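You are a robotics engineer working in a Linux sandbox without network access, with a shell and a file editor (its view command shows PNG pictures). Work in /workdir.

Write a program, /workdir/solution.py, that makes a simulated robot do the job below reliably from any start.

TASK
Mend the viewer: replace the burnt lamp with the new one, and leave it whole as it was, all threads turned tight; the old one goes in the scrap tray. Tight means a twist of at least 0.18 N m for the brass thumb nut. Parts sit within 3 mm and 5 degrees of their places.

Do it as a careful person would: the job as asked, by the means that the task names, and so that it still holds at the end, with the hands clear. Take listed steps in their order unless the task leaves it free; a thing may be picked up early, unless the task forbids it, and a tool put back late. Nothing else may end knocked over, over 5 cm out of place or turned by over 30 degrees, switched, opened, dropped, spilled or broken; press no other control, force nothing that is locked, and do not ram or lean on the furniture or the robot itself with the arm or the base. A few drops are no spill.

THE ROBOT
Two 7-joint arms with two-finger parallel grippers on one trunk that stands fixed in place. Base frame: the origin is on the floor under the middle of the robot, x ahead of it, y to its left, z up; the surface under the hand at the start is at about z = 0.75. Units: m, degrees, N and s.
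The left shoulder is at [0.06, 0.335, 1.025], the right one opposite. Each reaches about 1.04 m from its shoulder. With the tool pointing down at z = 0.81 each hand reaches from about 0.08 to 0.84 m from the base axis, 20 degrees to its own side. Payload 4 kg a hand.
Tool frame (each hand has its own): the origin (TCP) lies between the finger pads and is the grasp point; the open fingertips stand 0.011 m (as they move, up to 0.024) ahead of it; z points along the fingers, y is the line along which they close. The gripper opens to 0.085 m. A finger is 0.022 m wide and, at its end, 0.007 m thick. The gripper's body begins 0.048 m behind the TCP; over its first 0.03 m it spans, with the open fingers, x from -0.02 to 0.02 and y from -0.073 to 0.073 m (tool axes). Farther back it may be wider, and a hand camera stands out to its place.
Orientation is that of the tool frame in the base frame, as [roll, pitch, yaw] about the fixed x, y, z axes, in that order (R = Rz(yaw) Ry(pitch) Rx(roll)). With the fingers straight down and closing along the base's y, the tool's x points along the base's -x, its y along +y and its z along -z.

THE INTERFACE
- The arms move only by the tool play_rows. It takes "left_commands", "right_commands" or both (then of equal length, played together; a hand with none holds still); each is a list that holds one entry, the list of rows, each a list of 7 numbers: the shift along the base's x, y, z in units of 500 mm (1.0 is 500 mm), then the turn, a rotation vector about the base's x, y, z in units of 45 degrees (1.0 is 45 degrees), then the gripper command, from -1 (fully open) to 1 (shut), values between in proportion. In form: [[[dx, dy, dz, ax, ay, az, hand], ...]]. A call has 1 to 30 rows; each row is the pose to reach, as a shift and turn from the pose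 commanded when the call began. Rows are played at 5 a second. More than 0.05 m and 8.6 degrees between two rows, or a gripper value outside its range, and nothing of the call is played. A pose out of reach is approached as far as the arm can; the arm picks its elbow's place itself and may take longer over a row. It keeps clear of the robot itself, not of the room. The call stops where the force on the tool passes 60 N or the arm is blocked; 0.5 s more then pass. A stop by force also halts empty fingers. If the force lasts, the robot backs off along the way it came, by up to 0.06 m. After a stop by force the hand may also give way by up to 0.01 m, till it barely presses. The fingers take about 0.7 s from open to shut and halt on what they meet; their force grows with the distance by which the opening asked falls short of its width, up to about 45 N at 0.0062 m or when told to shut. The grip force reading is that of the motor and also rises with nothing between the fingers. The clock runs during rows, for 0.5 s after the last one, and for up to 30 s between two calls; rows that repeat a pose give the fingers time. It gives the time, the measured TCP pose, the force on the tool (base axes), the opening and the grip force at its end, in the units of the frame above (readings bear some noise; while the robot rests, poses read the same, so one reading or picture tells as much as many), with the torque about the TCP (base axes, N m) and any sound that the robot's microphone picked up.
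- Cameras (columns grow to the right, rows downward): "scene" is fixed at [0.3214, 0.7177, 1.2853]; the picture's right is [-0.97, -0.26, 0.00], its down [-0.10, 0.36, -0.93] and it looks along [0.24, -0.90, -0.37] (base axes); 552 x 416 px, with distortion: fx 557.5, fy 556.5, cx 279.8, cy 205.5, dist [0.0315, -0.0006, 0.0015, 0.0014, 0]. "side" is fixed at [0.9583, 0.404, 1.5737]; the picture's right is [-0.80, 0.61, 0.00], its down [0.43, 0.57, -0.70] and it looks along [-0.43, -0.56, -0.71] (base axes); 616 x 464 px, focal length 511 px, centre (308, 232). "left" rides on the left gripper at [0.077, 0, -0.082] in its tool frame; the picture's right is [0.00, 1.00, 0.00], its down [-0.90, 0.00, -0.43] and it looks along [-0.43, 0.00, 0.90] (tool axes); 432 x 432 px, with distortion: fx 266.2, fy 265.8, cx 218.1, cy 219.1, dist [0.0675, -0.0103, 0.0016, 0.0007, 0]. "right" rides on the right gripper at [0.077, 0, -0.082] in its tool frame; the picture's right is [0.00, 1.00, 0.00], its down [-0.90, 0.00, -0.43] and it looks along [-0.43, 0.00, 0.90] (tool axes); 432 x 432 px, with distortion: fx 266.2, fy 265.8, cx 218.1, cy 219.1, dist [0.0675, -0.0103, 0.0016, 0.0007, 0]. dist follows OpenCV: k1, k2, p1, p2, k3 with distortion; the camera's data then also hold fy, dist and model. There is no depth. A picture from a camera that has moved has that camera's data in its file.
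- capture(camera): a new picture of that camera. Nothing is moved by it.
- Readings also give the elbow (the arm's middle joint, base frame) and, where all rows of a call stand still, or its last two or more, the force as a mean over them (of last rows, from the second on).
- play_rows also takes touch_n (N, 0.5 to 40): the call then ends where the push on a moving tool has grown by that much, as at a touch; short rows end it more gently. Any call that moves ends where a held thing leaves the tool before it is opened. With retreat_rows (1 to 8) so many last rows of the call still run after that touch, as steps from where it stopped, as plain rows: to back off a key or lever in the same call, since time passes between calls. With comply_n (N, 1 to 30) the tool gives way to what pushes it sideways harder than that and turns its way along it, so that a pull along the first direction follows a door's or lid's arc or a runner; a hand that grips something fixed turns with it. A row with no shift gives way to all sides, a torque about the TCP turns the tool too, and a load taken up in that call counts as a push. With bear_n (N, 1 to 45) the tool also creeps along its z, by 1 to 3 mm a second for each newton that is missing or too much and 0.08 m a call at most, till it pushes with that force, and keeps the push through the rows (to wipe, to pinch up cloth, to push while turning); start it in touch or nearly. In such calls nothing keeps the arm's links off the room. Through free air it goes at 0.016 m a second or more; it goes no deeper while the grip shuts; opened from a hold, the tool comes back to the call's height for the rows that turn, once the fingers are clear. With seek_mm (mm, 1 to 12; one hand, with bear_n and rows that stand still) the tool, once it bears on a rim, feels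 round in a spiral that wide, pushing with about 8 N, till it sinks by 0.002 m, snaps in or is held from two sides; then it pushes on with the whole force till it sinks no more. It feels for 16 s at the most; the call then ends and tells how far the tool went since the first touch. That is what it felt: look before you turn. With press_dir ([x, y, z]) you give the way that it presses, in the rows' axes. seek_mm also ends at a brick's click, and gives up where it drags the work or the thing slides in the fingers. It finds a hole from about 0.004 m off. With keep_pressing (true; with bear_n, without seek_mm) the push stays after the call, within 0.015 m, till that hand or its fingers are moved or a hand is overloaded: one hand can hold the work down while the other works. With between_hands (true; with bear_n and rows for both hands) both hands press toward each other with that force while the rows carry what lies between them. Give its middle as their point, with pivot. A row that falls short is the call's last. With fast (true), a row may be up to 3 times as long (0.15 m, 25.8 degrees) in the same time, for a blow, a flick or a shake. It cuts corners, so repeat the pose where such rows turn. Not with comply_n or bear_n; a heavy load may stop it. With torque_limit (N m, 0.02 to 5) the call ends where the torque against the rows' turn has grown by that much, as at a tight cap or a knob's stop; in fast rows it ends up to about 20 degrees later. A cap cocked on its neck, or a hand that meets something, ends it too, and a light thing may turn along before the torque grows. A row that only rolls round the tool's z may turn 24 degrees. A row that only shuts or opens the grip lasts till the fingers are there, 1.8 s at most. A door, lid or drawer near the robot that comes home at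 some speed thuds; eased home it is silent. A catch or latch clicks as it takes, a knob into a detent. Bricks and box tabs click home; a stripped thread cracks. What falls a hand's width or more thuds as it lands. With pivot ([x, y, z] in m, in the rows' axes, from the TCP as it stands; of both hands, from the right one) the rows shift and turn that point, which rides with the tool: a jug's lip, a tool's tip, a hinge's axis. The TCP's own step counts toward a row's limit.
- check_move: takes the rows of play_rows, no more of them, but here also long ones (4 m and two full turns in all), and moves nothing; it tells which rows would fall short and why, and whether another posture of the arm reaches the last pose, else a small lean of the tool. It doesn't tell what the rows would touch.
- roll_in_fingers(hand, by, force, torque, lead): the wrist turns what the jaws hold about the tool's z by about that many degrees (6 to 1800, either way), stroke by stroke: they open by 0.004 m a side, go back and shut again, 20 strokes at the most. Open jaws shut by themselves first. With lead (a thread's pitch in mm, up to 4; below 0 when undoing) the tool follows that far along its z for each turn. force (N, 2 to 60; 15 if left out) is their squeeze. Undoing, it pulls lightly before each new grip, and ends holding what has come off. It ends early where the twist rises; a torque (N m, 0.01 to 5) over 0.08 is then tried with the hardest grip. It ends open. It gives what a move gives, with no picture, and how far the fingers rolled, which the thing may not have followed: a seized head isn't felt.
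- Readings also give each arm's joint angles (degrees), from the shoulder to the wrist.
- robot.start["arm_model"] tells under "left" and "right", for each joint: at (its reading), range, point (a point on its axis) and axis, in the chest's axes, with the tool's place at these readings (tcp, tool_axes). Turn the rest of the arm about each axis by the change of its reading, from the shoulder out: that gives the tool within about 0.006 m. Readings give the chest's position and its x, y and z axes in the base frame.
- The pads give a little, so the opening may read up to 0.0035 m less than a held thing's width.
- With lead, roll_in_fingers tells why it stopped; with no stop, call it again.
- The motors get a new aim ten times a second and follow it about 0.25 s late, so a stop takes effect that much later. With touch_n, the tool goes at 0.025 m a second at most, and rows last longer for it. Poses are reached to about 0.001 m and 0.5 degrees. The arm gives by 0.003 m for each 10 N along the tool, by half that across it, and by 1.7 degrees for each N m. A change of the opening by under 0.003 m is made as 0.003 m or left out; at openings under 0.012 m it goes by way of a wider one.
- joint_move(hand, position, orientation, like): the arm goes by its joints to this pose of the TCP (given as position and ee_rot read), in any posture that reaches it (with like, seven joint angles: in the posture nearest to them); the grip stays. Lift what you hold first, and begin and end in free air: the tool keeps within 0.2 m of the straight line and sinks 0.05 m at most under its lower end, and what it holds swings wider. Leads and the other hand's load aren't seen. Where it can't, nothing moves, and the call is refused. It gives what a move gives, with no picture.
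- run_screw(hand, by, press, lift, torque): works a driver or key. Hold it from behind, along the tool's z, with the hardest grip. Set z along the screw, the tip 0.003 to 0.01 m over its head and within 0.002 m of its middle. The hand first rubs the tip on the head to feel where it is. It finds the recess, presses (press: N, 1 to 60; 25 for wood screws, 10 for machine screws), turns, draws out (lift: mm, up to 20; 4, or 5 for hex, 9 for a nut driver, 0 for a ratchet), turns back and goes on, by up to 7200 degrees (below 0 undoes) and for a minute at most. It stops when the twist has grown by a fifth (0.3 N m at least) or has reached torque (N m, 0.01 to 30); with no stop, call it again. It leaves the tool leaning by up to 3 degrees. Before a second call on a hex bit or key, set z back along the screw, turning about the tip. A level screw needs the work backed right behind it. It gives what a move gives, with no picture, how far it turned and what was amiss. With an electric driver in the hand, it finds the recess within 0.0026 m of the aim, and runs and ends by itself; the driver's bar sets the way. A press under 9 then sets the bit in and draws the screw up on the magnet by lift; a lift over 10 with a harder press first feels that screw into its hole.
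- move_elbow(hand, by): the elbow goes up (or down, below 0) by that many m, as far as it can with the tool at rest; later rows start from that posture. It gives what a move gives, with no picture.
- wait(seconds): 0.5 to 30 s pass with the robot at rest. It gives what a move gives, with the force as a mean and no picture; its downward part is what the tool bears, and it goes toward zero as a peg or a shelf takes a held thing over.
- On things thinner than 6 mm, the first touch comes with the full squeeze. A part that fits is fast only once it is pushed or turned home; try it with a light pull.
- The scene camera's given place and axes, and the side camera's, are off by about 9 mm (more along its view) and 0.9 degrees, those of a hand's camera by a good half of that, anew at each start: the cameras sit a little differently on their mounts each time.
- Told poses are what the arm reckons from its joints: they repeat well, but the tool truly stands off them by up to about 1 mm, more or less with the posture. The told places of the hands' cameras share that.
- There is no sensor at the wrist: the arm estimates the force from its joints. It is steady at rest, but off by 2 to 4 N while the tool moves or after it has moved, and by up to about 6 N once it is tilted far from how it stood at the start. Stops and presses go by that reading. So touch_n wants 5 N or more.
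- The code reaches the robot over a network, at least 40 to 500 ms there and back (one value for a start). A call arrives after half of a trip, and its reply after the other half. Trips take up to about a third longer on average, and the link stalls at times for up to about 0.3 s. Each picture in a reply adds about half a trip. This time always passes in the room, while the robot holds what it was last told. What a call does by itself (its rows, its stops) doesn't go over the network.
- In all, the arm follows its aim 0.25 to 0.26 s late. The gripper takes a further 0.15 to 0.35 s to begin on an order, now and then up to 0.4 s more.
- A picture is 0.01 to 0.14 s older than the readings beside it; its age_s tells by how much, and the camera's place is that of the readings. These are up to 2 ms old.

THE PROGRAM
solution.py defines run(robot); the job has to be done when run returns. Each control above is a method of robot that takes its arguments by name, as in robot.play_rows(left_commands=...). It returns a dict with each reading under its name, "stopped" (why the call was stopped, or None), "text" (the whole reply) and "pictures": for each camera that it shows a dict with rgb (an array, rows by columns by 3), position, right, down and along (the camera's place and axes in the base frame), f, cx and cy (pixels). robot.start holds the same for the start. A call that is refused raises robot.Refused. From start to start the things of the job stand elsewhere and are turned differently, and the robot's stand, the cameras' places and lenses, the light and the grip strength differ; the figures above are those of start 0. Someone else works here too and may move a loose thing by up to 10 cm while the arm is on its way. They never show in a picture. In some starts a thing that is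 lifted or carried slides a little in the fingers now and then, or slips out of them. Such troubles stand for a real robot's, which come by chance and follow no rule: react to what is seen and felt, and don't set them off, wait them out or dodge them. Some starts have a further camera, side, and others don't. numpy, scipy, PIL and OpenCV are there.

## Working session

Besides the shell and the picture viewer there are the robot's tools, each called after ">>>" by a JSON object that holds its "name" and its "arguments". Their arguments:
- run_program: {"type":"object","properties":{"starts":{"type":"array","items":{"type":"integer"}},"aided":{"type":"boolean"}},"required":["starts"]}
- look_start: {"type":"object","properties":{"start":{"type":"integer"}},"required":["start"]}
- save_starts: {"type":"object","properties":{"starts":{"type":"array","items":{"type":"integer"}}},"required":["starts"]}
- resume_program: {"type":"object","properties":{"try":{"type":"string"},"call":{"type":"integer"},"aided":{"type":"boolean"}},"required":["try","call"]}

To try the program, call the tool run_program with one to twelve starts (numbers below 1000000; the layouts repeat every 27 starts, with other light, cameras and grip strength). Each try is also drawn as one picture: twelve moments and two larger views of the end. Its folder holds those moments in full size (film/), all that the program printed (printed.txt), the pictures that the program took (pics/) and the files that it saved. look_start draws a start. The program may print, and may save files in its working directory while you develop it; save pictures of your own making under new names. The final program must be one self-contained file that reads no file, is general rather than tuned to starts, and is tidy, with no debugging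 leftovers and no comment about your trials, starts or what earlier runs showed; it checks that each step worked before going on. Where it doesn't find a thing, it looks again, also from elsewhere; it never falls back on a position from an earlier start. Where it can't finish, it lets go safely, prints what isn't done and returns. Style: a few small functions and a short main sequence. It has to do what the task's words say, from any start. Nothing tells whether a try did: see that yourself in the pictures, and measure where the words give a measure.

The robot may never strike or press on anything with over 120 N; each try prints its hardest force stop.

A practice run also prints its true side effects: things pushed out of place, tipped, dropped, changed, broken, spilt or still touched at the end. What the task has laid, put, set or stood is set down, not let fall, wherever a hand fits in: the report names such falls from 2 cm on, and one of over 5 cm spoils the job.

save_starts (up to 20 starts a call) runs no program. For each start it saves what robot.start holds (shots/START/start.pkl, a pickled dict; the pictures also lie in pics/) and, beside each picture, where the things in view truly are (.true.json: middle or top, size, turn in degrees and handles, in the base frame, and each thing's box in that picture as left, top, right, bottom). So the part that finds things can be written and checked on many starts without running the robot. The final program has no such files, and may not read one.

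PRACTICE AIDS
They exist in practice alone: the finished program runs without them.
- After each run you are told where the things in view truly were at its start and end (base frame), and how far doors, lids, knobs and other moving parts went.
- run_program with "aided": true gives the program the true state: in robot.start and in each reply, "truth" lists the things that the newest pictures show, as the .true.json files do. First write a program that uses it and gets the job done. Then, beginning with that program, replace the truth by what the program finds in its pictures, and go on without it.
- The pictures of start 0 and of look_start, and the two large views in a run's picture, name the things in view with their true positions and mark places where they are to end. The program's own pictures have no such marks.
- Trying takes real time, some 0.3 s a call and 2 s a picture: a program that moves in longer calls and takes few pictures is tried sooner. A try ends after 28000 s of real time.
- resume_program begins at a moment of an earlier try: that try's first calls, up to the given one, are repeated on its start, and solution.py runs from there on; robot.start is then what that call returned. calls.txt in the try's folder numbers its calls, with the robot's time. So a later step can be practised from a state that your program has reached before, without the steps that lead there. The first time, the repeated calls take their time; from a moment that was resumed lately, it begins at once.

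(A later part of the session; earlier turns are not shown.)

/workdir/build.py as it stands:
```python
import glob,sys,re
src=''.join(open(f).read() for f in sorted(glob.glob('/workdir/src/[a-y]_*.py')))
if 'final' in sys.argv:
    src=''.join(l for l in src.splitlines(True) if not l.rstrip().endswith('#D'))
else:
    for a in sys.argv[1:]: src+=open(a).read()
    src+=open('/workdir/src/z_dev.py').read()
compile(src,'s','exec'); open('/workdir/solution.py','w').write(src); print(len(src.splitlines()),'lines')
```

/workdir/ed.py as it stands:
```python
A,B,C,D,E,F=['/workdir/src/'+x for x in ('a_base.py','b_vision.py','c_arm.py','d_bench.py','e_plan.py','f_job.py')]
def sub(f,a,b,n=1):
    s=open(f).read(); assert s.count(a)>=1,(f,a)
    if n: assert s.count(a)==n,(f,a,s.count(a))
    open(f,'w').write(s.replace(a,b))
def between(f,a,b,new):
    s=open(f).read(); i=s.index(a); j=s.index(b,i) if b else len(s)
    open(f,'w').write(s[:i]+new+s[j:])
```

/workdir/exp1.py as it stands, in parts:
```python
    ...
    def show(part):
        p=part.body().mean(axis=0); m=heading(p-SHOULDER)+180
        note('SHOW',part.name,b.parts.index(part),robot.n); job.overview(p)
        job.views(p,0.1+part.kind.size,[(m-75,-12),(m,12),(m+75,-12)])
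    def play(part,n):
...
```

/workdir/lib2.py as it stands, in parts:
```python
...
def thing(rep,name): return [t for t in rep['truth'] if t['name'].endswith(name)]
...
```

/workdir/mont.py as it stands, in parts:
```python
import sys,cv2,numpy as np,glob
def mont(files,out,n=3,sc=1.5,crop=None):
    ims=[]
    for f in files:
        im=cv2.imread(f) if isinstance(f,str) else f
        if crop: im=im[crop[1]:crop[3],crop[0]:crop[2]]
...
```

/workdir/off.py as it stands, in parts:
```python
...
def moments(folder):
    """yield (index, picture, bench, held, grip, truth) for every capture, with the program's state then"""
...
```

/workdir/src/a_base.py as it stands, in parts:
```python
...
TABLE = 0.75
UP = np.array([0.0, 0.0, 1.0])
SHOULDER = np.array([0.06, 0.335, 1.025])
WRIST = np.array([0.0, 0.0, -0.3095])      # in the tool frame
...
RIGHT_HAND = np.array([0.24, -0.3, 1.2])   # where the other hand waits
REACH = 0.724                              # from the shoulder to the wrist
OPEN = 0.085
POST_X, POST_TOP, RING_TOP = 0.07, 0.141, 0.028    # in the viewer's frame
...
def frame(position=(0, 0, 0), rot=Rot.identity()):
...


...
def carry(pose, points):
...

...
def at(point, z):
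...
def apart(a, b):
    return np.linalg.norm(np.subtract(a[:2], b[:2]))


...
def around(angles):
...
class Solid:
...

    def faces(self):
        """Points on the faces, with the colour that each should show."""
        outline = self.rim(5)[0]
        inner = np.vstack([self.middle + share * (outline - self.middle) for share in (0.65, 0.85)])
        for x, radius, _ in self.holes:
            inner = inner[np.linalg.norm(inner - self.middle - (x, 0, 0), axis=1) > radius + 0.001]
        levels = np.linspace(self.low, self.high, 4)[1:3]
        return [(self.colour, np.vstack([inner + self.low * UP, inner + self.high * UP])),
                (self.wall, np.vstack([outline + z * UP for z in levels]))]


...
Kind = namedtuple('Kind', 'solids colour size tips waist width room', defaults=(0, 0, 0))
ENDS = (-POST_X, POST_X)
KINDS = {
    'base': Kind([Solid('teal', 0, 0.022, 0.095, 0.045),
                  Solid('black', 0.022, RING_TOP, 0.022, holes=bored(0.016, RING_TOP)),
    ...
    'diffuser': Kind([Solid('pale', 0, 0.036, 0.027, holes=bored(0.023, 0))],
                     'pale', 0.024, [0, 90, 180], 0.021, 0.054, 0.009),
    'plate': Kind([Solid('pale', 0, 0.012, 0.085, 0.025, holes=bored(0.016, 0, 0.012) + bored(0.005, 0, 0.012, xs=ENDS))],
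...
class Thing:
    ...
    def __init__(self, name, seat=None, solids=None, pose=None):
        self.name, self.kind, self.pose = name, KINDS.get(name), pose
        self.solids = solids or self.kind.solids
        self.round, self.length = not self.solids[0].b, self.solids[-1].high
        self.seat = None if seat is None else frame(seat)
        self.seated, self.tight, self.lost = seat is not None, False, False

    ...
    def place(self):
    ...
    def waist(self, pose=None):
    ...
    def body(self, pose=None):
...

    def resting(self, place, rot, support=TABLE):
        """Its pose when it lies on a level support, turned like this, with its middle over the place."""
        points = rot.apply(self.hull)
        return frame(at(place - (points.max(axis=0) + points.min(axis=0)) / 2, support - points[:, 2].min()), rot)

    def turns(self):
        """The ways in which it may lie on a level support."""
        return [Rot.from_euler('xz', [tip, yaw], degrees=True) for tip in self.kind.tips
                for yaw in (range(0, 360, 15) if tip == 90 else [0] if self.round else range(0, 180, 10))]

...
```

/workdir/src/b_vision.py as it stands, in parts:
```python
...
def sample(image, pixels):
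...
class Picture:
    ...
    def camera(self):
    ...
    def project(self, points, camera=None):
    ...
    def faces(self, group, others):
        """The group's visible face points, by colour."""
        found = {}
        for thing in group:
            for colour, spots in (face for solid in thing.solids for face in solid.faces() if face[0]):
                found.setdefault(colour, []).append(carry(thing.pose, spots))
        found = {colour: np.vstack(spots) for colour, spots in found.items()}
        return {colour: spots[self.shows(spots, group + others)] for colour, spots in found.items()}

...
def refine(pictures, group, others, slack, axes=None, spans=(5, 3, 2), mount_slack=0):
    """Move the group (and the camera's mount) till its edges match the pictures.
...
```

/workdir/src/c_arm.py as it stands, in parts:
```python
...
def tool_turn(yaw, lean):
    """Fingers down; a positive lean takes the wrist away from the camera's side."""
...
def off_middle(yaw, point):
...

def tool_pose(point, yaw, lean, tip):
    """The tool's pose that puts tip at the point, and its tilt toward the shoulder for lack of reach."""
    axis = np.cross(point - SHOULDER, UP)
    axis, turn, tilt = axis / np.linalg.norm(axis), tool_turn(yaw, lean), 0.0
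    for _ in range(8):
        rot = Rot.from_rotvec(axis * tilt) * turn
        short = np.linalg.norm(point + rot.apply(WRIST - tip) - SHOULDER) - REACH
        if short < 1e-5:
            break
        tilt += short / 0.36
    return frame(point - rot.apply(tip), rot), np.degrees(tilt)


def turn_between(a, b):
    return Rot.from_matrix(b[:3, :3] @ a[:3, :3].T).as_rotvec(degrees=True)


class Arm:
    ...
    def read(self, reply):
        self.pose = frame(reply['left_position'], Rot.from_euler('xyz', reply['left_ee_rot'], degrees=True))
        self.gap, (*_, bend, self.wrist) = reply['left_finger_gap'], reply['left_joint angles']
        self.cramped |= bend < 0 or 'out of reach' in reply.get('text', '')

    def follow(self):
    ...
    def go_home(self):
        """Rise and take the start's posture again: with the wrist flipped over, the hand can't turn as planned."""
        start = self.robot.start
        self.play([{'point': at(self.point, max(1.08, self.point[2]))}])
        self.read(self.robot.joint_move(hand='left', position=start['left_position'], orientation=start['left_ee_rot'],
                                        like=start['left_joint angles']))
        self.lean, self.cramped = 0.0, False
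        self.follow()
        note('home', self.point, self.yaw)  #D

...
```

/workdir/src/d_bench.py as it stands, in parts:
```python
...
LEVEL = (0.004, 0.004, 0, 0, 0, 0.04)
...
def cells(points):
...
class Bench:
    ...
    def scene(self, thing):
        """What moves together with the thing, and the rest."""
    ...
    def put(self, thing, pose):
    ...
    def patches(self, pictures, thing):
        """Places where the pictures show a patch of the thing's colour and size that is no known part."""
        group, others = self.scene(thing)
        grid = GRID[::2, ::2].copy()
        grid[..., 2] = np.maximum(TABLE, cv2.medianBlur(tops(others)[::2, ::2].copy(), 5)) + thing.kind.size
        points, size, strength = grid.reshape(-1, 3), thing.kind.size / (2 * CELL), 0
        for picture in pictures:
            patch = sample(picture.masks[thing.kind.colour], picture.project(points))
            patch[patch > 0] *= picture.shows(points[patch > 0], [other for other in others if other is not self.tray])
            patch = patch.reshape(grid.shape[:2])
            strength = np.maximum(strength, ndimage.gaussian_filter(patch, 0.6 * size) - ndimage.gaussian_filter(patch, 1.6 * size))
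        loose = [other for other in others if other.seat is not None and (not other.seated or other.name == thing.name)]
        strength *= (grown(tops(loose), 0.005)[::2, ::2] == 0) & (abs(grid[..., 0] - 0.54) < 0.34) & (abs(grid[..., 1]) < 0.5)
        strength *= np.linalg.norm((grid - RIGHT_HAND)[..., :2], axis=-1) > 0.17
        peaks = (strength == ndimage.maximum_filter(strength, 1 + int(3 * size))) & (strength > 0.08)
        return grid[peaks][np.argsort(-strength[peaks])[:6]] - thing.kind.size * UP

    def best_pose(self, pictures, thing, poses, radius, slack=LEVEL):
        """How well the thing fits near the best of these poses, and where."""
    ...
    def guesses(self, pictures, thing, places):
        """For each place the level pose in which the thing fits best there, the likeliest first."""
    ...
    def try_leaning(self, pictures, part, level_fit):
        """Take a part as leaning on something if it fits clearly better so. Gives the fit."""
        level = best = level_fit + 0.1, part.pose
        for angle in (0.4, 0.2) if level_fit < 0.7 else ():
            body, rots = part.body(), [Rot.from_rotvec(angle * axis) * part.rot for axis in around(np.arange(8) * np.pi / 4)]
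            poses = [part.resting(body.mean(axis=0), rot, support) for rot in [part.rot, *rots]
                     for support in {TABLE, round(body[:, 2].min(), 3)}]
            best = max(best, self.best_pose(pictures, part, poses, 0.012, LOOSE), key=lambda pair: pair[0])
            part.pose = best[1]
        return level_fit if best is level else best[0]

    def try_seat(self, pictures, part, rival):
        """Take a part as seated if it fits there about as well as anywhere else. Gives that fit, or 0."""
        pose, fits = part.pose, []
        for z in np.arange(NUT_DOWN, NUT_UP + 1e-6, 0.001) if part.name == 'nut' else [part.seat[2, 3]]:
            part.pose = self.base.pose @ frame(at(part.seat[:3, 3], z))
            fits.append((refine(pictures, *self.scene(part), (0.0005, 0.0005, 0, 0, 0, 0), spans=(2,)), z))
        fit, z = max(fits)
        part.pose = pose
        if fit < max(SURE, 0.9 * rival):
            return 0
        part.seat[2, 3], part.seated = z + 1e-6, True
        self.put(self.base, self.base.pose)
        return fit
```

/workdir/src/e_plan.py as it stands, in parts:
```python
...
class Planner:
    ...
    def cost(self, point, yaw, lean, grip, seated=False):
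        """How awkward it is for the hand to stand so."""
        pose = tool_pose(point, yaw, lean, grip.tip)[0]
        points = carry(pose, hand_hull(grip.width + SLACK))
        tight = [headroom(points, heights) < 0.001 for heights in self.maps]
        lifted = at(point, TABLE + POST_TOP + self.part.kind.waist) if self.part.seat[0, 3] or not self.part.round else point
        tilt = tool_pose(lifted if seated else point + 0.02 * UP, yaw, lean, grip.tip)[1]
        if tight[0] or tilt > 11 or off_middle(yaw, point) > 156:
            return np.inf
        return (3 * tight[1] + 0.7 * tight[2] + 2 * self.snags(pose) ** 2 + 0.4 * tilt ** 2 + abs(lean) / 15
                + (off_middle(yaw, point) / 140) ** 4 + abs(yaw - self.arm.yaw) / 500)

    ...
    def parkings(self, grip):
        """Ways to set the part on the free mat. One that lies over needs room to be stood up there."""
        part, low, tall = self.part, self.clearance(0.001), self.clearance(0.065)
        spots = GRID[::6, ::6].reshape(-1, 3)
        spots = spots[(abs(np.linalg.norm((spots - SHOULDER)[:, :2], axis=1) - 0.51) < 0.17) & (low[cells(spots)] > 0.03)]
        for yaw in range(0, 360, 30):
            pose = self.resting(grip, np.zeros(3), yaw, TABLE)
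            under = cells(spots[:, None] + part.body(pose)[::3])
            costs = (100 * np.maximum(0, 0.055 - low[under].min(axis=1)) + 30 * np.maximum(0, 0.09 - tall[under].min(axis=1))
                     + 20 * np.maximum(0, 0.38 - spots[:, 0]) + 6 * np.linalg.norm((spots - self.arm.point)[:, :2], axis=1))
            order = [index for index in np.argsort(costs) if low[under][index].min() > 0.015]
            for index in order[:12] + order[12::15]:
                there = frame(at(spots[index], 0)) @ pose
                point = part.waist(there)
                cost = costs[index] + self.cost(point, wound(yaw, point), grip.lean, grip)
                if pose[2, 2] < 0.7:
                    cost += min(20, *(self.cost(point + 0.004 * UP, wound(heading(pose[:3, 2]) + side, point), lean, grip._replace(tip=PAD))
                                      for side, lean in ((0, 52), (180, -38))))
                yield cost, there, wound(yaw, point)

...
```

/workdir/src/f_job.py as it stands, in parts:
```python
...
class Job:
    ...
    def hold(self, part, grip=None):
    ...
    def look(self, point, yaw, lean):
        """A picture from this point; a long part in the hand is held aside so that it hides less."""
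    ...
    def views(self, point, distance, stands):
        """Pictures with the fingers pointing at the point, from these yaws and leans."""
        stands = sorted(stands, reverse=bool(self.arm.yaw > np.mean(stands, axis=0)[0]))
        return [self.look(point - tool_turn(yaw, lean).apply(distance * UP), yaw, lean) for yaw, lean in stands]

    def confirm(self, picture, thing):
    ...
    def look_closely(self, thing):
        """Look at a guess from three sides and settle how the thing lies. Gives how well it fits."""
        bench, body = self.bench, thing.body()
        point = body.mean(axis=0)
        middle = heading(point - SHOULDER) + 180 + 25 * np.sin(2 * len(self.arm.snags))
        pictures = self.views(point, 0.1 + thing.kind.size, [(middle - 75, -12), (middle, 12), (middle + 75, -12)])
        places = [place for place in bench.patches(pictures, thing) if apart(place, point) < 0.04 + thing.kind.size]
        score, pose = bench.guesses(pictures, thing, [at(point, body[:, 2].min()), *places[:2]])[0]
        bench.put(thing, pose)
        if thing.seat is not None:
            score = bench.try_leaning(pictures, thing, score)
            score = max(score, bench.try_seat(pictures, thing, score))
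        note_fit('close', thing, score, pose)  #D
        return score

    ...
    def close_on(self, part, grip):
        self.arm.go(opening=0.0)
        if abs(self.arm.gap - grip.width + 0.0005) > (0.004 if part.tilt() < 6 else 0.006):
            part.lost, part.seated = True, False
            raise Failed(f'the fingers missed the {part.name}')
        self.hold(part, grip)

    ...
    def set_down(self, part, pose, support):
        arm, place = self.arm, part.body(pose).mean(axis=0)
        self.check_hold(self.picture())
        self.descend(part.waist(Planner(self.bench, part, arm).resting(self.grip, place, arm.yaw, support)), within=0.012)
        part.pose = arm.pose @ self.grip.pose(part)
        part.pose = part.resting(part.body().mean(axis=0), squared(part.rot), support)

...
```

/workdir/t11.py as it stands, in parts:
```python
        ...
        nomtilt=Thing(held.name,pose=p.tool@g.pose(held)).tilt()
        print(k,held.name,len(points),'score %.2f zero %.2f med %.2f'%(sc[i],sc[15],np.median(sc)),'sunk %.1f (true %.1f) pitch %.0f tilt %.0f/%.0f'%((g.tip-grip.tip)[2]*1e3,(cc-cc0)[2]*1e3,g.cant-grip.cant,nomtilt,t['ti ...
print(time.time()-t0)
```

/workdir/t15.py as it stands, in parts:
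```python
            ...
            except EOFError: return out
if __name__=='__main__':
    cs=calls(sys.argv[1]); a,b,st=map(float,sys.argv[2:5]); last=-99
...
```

View /workdir/v/a.png

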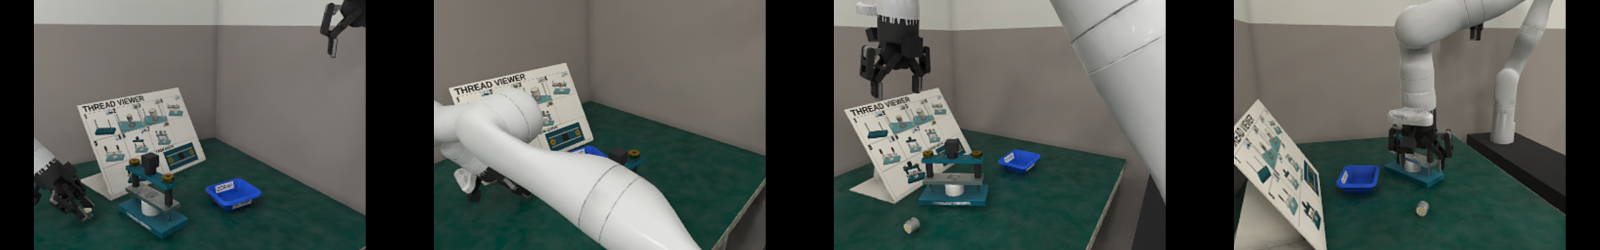

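```bash
cd /workdir; python3 - <<'E'
from ed import *
between(A,"    def resting(self","    def turns(self",'''    def resting(self, place, rot, support=TABLE):
        """Its pose when it lies on a level support, turned like this, with its waist over the place."""
        return frame(at(place - rot.apply(self.kind.waist * UP), support - rot.apply(self.hull)[:, 2].min()), rot)

''')
sub(A,"REACH = 0.724                              # from the shoulder to the wrist\n","UPPER_ARM, FOREARM = 0.421, 0.314\nREACH, BEND = 0.724, 107                   # from the shoulder to the wrist, and of the wrist, at the most\n")
between(C,"def tool_pose(","def turn_between(",'''def overreach(wrist, along):
    """About the tilt (rad) that the tool lacks, if the wrist is too far away or, with the elbow up, bent too far."""
    reach = wrist - SHOULDER
    length = np.linalg.norm(reach)
    droop = np.arccos(np.clip((length ** 2 + FOREARM ** 2 - UPPER_ARM ** 2) / (2 * length * FOREARM), -1, 1))
    return max((length - REACH) / 0.36, (np.arccos(reach @ along / length) - droop - np.radians(BEND)) / 3)


def tool_pose(point, yaw, lean, tip):
    """The tool's pose that puts tip at the point, and its tilt toward the shoulder for lack of reach."""
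    axis = np.cross(point - SHOULDER, UP)
    axis, turn, tilt = axis / np.linalg.norm(axis), tool_turn(yaw, lean), 0.0
    for _ in range(8):
        rot = Rot.from_rotvec(axis * tilt) * turn
        short = overreach(point + rot.apply(WRIST - tip), rot.apply(UP))
        if short < 3e-5:
            break
        tilt += short
    return frame(point - rot.apply(tip), rot), np.degrees(tilt)


def crowds_right_hand(pose):
    return apart(carry(pose, WRIST), RIGHT_HAND) < 0.16


''')
sub(C,"""        self.gap, (*_, bend, self.wrist) = reply['left_finger_gap'], reply['left_joint angles']
        self.cramped |= bend < 0 or 'out of reach' in reply.get('text', '')
""","""        joints = np.array(reply['left_joint angles'])
        self.gap, self.wrist = reply['left_finger_gap'], joints[6]
        self.cramped |= joints[5] < 0 or abs(joints[[0, 2]]).max() > 120 or 'out of reach' in reply.get('text', '')
""")
sub(C,'''Rise and take the start's posture again: with the wrist flipped over, the hand can't turn as planned.''','''Rise and take the start's posture again: a twisted arm can't turn the hand as planned.''')
sub(C,"""        self.play([{'point': at(self.point, max(1.08, self.point[2]))}])
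""","""        self.play([{'point': self.point + 0.05 * UP}, {'point': at(self.point, 1.1), 'lean': 0.0}])
""")
sub(E,"if tight[0] or tilt > 11 or off_middle(yaw, point) > 156:","if tight[0] or tilt > 11 or off_middle(yaw, point) > 156 or crowds_right_hand(pose):")
sub(E,"""        spots = spots[(abs(np.linalg.norm((spots - SHOULDER)[:, :2], axis=1) - 0.51) < 0.17) & (low[cells(spots)] > 0.03)]
""","""        spots = spots[(abs(apart(spots, SHOULDER) - 0.51) < 0.17) & (apart(spots, RIGHT_HAND) > 0.23) & (low[cells(spots)] > 0.03)]
""")
sub(E,"6 * np.linalg.norm((spots - self.arm.point)[:, :2], axis=1))","6 * apart(spots, self.arm.point))")
sub(A,"return np.linalg.norm(np.subtract(a[:2], b[:2]))","return np.linalg.norm(np.asarray(a)[..., :2] - np.asarray(b)[:2], axis=-1)")
sub(D,"strength *= np.linalg.norm((grid - RIGHT_HAND)[..., :2], axis=-1) > 0.17","strength *= (apart(grid, RIGHT_HAND) > 0.17) & (grid[..., 1] + 0.55 > 2 * (0.4 - grid[..., 0]))")
sub(D,"""            body, rots = part.body(), [Rot""","""            low, rots = part.body()[:, 2].min(), [Rot""")
sub(D,"""[part.resting(body.mean(axis=0), rot, support) for rot in [part.rot, *rots]
                     for support in {TABLE, round(body[:, 2].min(), 3)}]""","""[part.resting(part.waist(), rot, support) for rot in [part.rot, *rots] for support in {TABLE, round(low, 3)}]""")
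sub(F,"arm, place = self.arm, part.body(pose).mean(axis=0)","arm, place = self.arm, part.waist(pose)")
sub(F,"part.resting(part.body().mean(axis=0), squared","part.resting(part.waist(), squared")
sub(F,"[at(point, body[:, 2].min()), *places[:2]]","[at(thing.waist(), body[:, 2].min()), *places[:2]]")
sub(F,"""        return [self.look(point - tool_turn(yaw, lean).apply(distance * UP), yaw, lean) for yaw, lean in stands]
""","""        stands = [(point - tool_turn(yaw, lean).apply(distance * UP), yaw, lean) for yaw, lean in stands]
        free = [stand for stand in stands if not crowds_right_hand(tool_pose(*stand, self.arm.tip)[0])]
        return [self.look(*stand) for stand in free or stands]
""")
E
cat > t18.py <<'E'
from off import *
import sys,time
def shows(run):
    ms=list(moments('runs/'+run))
    for l in open(f'runs/{run}/log.txt'):
        if l.startswith('SHOW'):
            w=l.split(); idx,k=int(w[-2]),int(w[-1])
            if k+3>=len(ms): continue
            got=[ms[k+i][2]() for i in range(4)]; b=got[0][1]
            ps=[g[0] for g in got]
            for p in ps: p.mount=b.mount
            part=b.parts[idx]
            if np.linalg.norm(ps[3].project(part.waist()[None])[0]-216)>90: continue
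            yield k,b,part,ps
if __name__=='__main__':
  for run in sys.argv[2:]:
    for k,b,part,ps in shows(run):
        if sys.argv[1]!='all' and part.name not in sys.argv[1].split(','): continue
        t0=time.time(); true_pose=part.pose.copy(); w=part.waist(); tt=part.tilt()
        s0=refine(ps[1:],*b.scene(part),LEVEL,spans=(6,4,2)); true_pose=part.pose.copy()
        part.lost=True
        g=b.guesses(ps[:1],part,b.patches(ps[:1],part)); b.put(part,g[0][1]); e0=apart(part.waist(),w)
        places=[pl for pl in b.patches(ps[1:],part) if apart(pl,w)<0.04+part.kind.size]
        sc,pose=b.guesses(ps[1:],part,[at(w,TABLE),*places[:2]])[0]; b.put(part,pose); sc2=b.try_leaning(ps[1:],part,sc)
        if hasattr(b,'right_way_up'): b.right_way_up(ps[1:],part)
        print(run[-8:],k,part.name,'tilt %.0f'%tt,'true %.2f'%s0,'| far %.2f err %.0f'%(g[0][0],e0*1e3),'| close %.2f %.2f tilt %.0f dot %.2f err %.1f'%(sc,sc2,part.tilt(),part.pose[:3,2]@true_pose[:3,2],1e3*np.linalg.norm(part.body().mean(0)-part.body(true_pose).mean(0))),'%.0fs'%(time.time()-t0),flush=True)
E
python3 build.py; (python3 t18.py 'new lamp,nut,diffuser,burnt lamp' 017_start3 017_start12 > v/o1.txt &  python3 t18.py 'new lamp,nut,diffuser,burnt lamp' 017_start101 017_start127 > v/o2.txt; wait); sort -k3,5 v/o1.txt v/o2.txt
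```

```text
1422 lines
7_start3 135 burnt lamp tilt 0 true 0.75 | far 0.77 err 1 | close 0.76 0.76 tilt 0 dot 1.00 err 0.1 3s
_start12 119 burnt lamp tilt 0 true 0.80 | far 0.73 err 1 | close 0.80 0.80 tilt 0 dot 1.00 err 0.0 3s
_start12 126 burnt lamp tilt 90 true 0.73 | far 0.72 err 5 | close 0.74 0.74 tilt 90 dot 1.00 err 0.0 3s
start101 142 burnt lamp tilt 0 true 0.82 | far 0.78 err 0 | close 0.83 0.83 tilt 0 dot 1.00 err 0.0 3s
start101 149 burnt lamp tilt 90 true 0.72 | far 0.74 err 2 | close 0.72 0.72 tilt 90 dot -1.00 err 0.1 3s
start127 134 burnt lamp tilt 0 true 0.78 | far 0.75 err 1 | close 0.78 0.78 tilt 0 dot 1.00 err 0.1 3s
start127 141 burnt lamp tilt 90 true 0.69 | far 0.71 err 1 | close 0.68 0.68 tilt 90 dot 1.00 err 0.0 3s
7_start3 105 diffuser tilt 0 true 0.90 | far 0.78 err 1 | close 0.89 0.89 tilt 0 dot 1.00 err 0.0 3s
start101 110 diffuser tilt 0 true 0.85 | far 0.78 err 1 | close 0.87 0.87 tilt 0 dot 1.00 err 0.0 3s
start127 112 diffuser tilt 0 true 0.88 | far 0.74 err 2 | close 0.87 0.87 tilt 0 dot 1.00 err 0.0 4s
7_start3 119 diffuser tilt 180 true 0.90 | far 0.79 err 1 | close 0.89 0.89 tilt 0 dot -1.00 err 0.0 3s
start101 124 diffuser tilt 180 true 0.83 | far 0.77 err 1 | close 0.82 0.82 tilt 180 dot 1.00 err 0.0 4s
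7_start3 112 diffuser tilt 90 true 0.85 | far 0.85 err 1 | close 0.84 0.84 tilt 90 dot 1.00 err 0.1 3s
start101 117 diffuser tilt 90 true 0.83 | far 0.85 err 7 | close 0.83 0.83 tilt 90 dot 1.00 err 0.0 3s
start127 119 diffuser tilt 90 true 0.79 | far 0.83 err 1 | close 0.79 0.79 tilt 90 dot 1.00 err 0.0 3s
7_start3 17 new lamp tilt 0 true 0.74 | far 0.85 err 1 | close 0.75 0.75 tilt 0 dot 1.00 err 0.0 4s
7_start3 24 new lamp tilt 90 true 0.50 | far 0.74 err 4 | close 0.51 0.51 tilt 90 dot -1.00 err 0.1 4s
7_start3 31 new lamp tilt 0 true 0.76 | far 0.85 err 1 | close 0.77 0.77 tilt 0 dot 1.00 err 0.0 3s
_start12 17 new lamp tilt 0 true 0.76 | far 0.85 err 0 | close 0.75 0.75 tilt 0 dot 1.00 err 0.0 4s
_start12 24 new lamp tilt 90 true 0.50 | far 0.75 err 3 | close 0.55 0.55 tilt 0 dot -0.00 err 2.1 4s
_start12 31 new lamp tilt 0 true 0.77 | far 0.83 err 1 | close 0.78 0.78 tilt 0 dot 1.00 err 0.1 4s
start101 17 new lamp tilt 0 true 0.75 | far 0.85 err 0 | close 0.75 0.75 tilt 0 dot 1.00 err 0.1 4s
start101 24 new lamp tilt 90 true 0.50 | far 0.72 err 3 | close 0.51 0.51 tilt 90 dot 1.00 err 0.1 4s
start101 31 new lamp tilt 0 true 0.74 | far 0.84 err 2 | close 0.75 0.75 tilt 0 dot 1.00 err 0.0 4s
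start127 17 new lamp tilt 0 true 0.72 | far 0.85 err 0 | close 0.72 0.72 tilt 0 dot 1.00 err 0.0 4s
start127 24 new lamp tilt 90 true 0.50 | far 0.71 err 5 | close 0.50 0.50 tilt 90 dot -1.00 err 0.0 4s
start127 31 new lamp tilt 0 true 0.71 | far 0.87 err 1 | close 0.72 0.72 tilt 0 dot 1.00 err 0.0 4s
7_start3 39 nut tilt 0 true 0.83 | far 0.92 err 0 | close 0.83 0.83 tilt 0 dot 1.00 err 0.0 3s
7_start3 47 nut tilt 0 true 0.85 | far 0.92 err 0 | close 0.84 0.84 tilt 0 dot 1.00 err 0.0 2s
_start12 39 nut tilt 0 true 0.82 | far 0.92 err 0 | close 0.82 0.82 tilt 0 dot 1.00 err 0.0 3s
_start12 54 nut tilt 0 true 0.81 | far 0.92 err 0 | close 0.82 0.82 tilt 0 dot 1.00 err 0.0 2s
start101 39 nut tilt 0 true 0.82 | far 0.91 err 0 | close 0.82 0.82 tilt 0 dot 1.00 err 0.0 2s
start101 54 nut tilt 0 true 0.83 | far 0.91 err 0 | close 0.82 0.82 tilt 0 dot 1.00 err 0.0 2s
start127 39 nut tilt 0 true 0.83 | far 0.91 err 0 | close 0.83 0.83 tilt 0 dot 1.00 err 0.0 2s
start127 54 nut tilt 0 true 0.81 | far 0.91 err 0 | close 0.81 0.81 tilt 0 dot 1.00 err 0.0 2s
```

```bash
cd /workdir; for s in 12 101 127; do grep -B8 'FIT close nut' runs/017_start$s/log.txt | grep 'pic\|FIT' | cut -c1-120| sed 's/  */ /g' | tr '\n' ';'; echo; done; cat > t19.py <<'E'
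from off import *
import sys
ims=[]
for spec in sys.argv[1:]:
    run,name,ks=spec.split(':'); ms=list(moments('runs/'+run))
    for k in ks.split(','):
        p,b,held,grip=ms[int(k)][2](); im=p.rgb[...,::-1]; im=(255*(im/255.)**0.8).astype(np.uint8)
        ts=[t for t in p.truth or [] if t['name'].endswith(name) and 'centre' in t]
        px=[p.project(np.array([t['centre']]))[0] for t in ts]; c=min(px,key=lambda q:np.linalg.norm(q-216)) if px else (216,216)
        w=120 if name=='diffuser' else 70
        ims.append(cv2.resize(cv2.getRectSubPix(im,(w,w),tuple(map(float,c))),(200,200),interpolation=cv2.INTER_CUBIC))
mont(ims,'v/a.png',min(6,len(ims)),1)
E
python3 t19.py 017_start3:diffuser:106,107,108,120,121,122,113,114,115 017_start101:diffuser:125,126,127 017_start12:nut:45,46,47 017_start127:nut:45,46,47
```

```text
 pic 46 call 172; pic 47 call 174; pic 48 call 176; pic 49 call 178;FIT close nut 0.52 [0.4505 0.241 0.765 ] tilt 90.0 moved [0. 0. 0.] err [-0.4 -0.5 1. ] tilt 90 dyaw 0.0;
 pic 46 call 170; pic 47 call 172; pic 48 call 174; pic 49 call 176;FIT close nut 0.56 [0.7183 0.2264 0.765 ] tilt 90.0 moved [0. 0. 0.] err [-0.4 -2.1 0. ] tilt 90 dyaw 0.0;
 pic 46 call 172; pic 47 call 174; pic 48 call 176; pic 49 call 178;FIT close nut 0.50 [0.4704 0.1044 0.765 ] tilt 90.0 moved [0. 0. 0.] err [ 0.1 -0.1 0. ] tilt 90 dyaw 0.0;
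```

View /workdir/v/a.png

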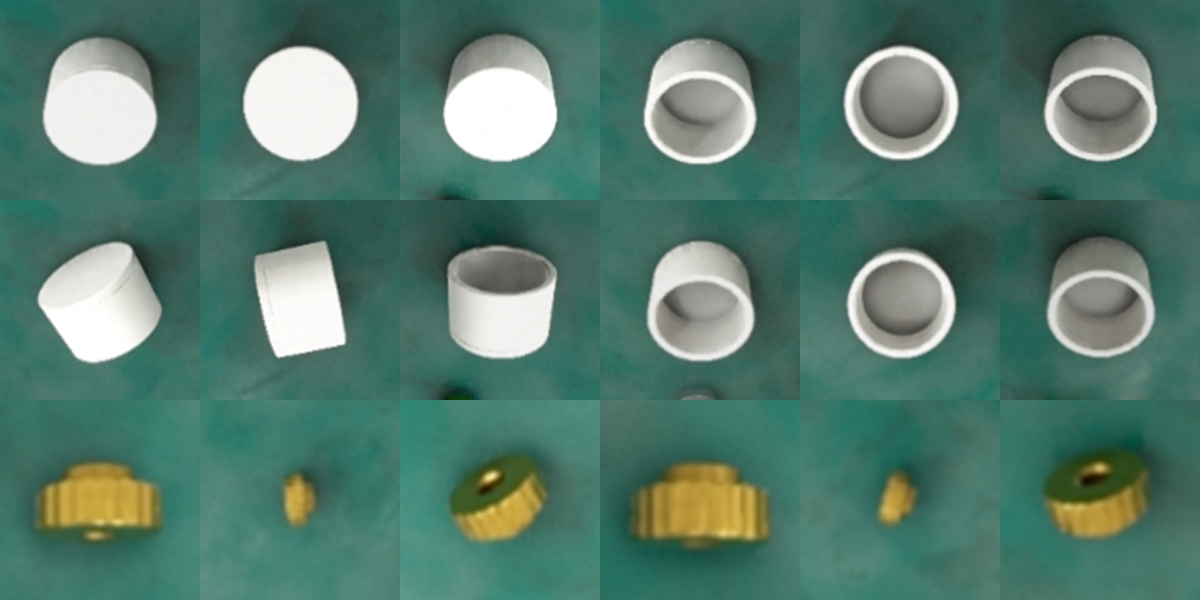

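```bash
cd /workdir; python3 - <<'E'
from ed import *
sub(A,'''    def faces(self):
        """Points on the faces, with the colour that each should show."""''','''    def faces(self, lying):
        """Points on the faces, with the colour that each should show. Metal ends mirror the mat when they lie."""''')
sub(A,"""        return [(self.colour, np.vstack([inner + self.low * UP, inner + self.high * UP])),
""","""        return [(None if lying and self.wall != self.colour else self.colour, np.vstack([inner + self.low * UP, inner + self.high * UP])),
""")
sub(B,"for face in solid.faces() if face[0])","for face in solid.faces(thing.lying()) if face[0])")
sub(A,"""    def resting(self""","""    def lying(self):
        return 45 < self.tilt() < 135

    def resting(self""")
sub(A,"'pale', 0.024, [0, 90, 180], 0.021, 0.054, 0.009),","'pale', 0.024, [0, 90], 0.021, 0.054, 0.009),")
sub(A,"ENDS = (-POST_X, POST_X)\n","ENDS = (-POST_X, POST_X)\nPATTERNED_END = {'new lamp': 1, 'diffuser': -1}    # the diodes are on top, the opening is underneath\n")
open(B,'a').write('''

def pattern(pictures, thing, end):
    """By how much the top (1) or bottom (-1) of a round thing is more patterned than a plain face; 0 if unseen."""
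    disc = np.vstack([share * thing.solids[0].a * around(np.arange(16) * np.pi / 8) for share in (0.1, 0.35, 0.55, 0.72)])
    points, spreads = carry(thing.pose, disc + (end > 0) * thing.length * UP), []
    for picture in pictures:
        sight = picture.camera[:3, 3] - points[0]
        if end * thing.pose[:3, 2] @ sight > 0.4 * np.linalg.norm(sight):
            spreads.append(max(np.ptp(np.percentile(sample(tone, picture.project(points)), (10, 90))) for tone in picture.tones))
    return np.median(spreads) - 0.05 if spreads else 0.0
''')
sub(D,"    def try_seat(self",'''    def right_way_up(self, pictures, part):
        """Turn a part's pose end for end if its patterned end is not where the pose has it."""
        end = PATTERNED_END.get(part.name)
        if end and pattern(pictures, part, end) < pattern(pictures, part, -end):
            part.pose = part.pose @ frame(part.length * UP, Rot.from_euler('x', np.pi))

    def try_seat(self''')
sub(F,"""            score = max(score, bench.try_seat(pictures, thing, score))
""","""            thing.tumbled |= thing.tilt() > 15
            if thing.tumbled:
                bench.right_way_up(pictures, thing)
            score = max(score, bench.try_seat(pictures, thing, score))
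""")
sub(A,"self.seated, self.tight, self.lost = seat is not None, False, False","self.seated, self.tight, self.lost, self.tumbled = seat is not None, False, False, False")
sub(F,"""            part.lost, part.seated = True, False
            self.hold(None)""","""            part.lost, part.seated, part.tumbled = True, False, True
            self.hold(None)""")
E
sed -i "s/'%.0fs'%(time.time()-t0)/'pat %.3f %.3f'%(pattern(ps[1:],part,1)+.05,pattern(ps[1:],part,-1)+.05)/" t18.py
(python3 t18.py 'new lamp,diffuser' 017_start3 017_start12 > v/o1.txt &  python3 t18.py 'new lamp,diffuser' 017_start101 017_start127 > v/o2.txt; wait); sort -k3,5 v/o1.txt v/o2.txt | grep -v 'lamp tilt 0'
cat > t20.py <<'E'
from off import *
import sys
for r in sorted(glob.glob('runs/01[45]_*')):
    L=open(r+'/log.txt').read(); i=L.index('FIT close new lamp'); ks=[int(k) for k in re.findall(r'pic (\d+)',L[:i])[-2:]]
    ms=list(moments(r)); b=ms[ks[1]+1][2]()[1]; ps=[ms[k][2]()[0] for k in ks]
    print(r[-7:],'%.3f'%(pattern(ps,b.new_lamp,1)+.05),end='; ')
for r,ks in (('017_start12',(47,48,49)),('017_start101',(47,48,49)),('017_start127',(47,48,49)),('015_start70',(18,19))):
    ms=list(moments('runs/'+r)); b=ms[ks[-1]+1][2]()[1]; ps=[ms[k][2]()[0] for k in ks]; n=min(b.nuts,key=lambda n:n.place[2]+np.linalg.norm(ps[0].project(n.waist()[None])[0]-216)*1e-4)
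    w=n.waist(); print('\n',r,n.tilt(),[(round(rot.magnitude()*57),round(b.best_pose(ps,n,[n.resting(w,rot)],0.015)[0],2)) for rot in (Rot.identity(),Rot.from_euler('x',np.pi),n.rot,n.rot*Rot.from_euler('x',np.pi))])
E
python3 t20.py
```

```text
7_start3 105 diffuser tilt 0 true 0.90 | far 0.78 err 1 | close 0.89 0.89 tilt 0 dot 1.00 err 0.0 pat 0.004 0.050
start101 110 diffuser tilt 0 true 0.85 | far 0.78 err 1 | close 0.87 0.87 tilt 0 dot 1.00 err 0.0 pat 0.005 0.050
start127 112 diffuser tilt 0 true 0.88 | far 0.74 err 2 | close 0.87 0.87 tilt 0 dot 1.00 err 0.0 pat 0.007 0.050
7_start3 119 diffuser tilt 180 true 0.90 | far 0.77 err 1 | close 0.89 0.89 tilt 180 dot 1.00 err 0.0 pat 0.050 0.178
start101 124 diffuser tilt 180 true 0.83 | far 0.72 err 0 | close 0.82 0.82 tilt 180 dot 1.00 err 0.1 pat 0.050 0.184
7_start3 112 diffuser tilt 90 true 0.85 | far 0.85 err 1 | close 0.84 0.84 tilt 90 dot 1.00 err 0.1 pat 0.050 0.123
start101 117 diffuser tilt 90 true 0.83 | far 0.85 err 7 | close 0.83 0.83 tilt 90 dot 1.00 err 0.0 pat 0.061 0.172
start127 119 diffuser tilt 90 true 0.79 | far 0.83 err 1 | close 0.79 0.79 tilt 90 dot 1.00 err 0.0 pat 0.050 0.070
7_start3 24 new lamp tilt 90 true 0.60 | far 0.81 err 1 | close 0.62 0.62 tilt 90 dot 1.00 err 0.1 pat 0.161 0.050
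_start12 24 new lamp tilt 90 true 0.55 | far 0.77 err 1 | close 0.59 0.59 tilt 90 dot 1.00 err 0.0 pat 0.136 0.043
start101 24 new lamp tilt 90 true 0.58 | far 0.75 err 5 | close 0.62 0.62 tilt 90 dot 1.00 err 0.1 pat 0.124 0.030
start127 24 new lamp tilt 90 true 0.59 | far 0.71 err 5 | close 0.58 0.58 tilt 90 dot 1.00 err 0.0 pat 0.139 0.125
start54 0.265; start55 0.205; start56 0.232; start57 0.236; start59 0.291; start60 0.212; start61 0.395; start62 0.197; start63 0.168; start64 0.342; start65 0.191; start85 0.296; start66 0.214; start67 0.190; start68 0.143; start69 0.287; start70 0.224; start71 0.188; start72 0.196; start73 0.241; 
 017_start12 90.0 [(0, np.float64(0.23)), (179, np.float64(0.2)), (179, np.float64(0.79)), (179, np.float64(0.64))]

 017_start101 89.99999999999999 [(0, np.float64(0.25)), (179, np.float64(0.22)), (178, np.float64(0.81)), (178, np.float64(0.65))]

 017_start127 90.0 [(0, np.float64(0.22)), (179, np.float64(0.18)), (158, np.float64(0.75)), (158, np.float64(0.6))]

 015_start70 0.0 [(0, np.float64(0.77)), (179, np.float64(0.35)), (148, np.float64(0.77)), (179, np.float64(0.32))]
```

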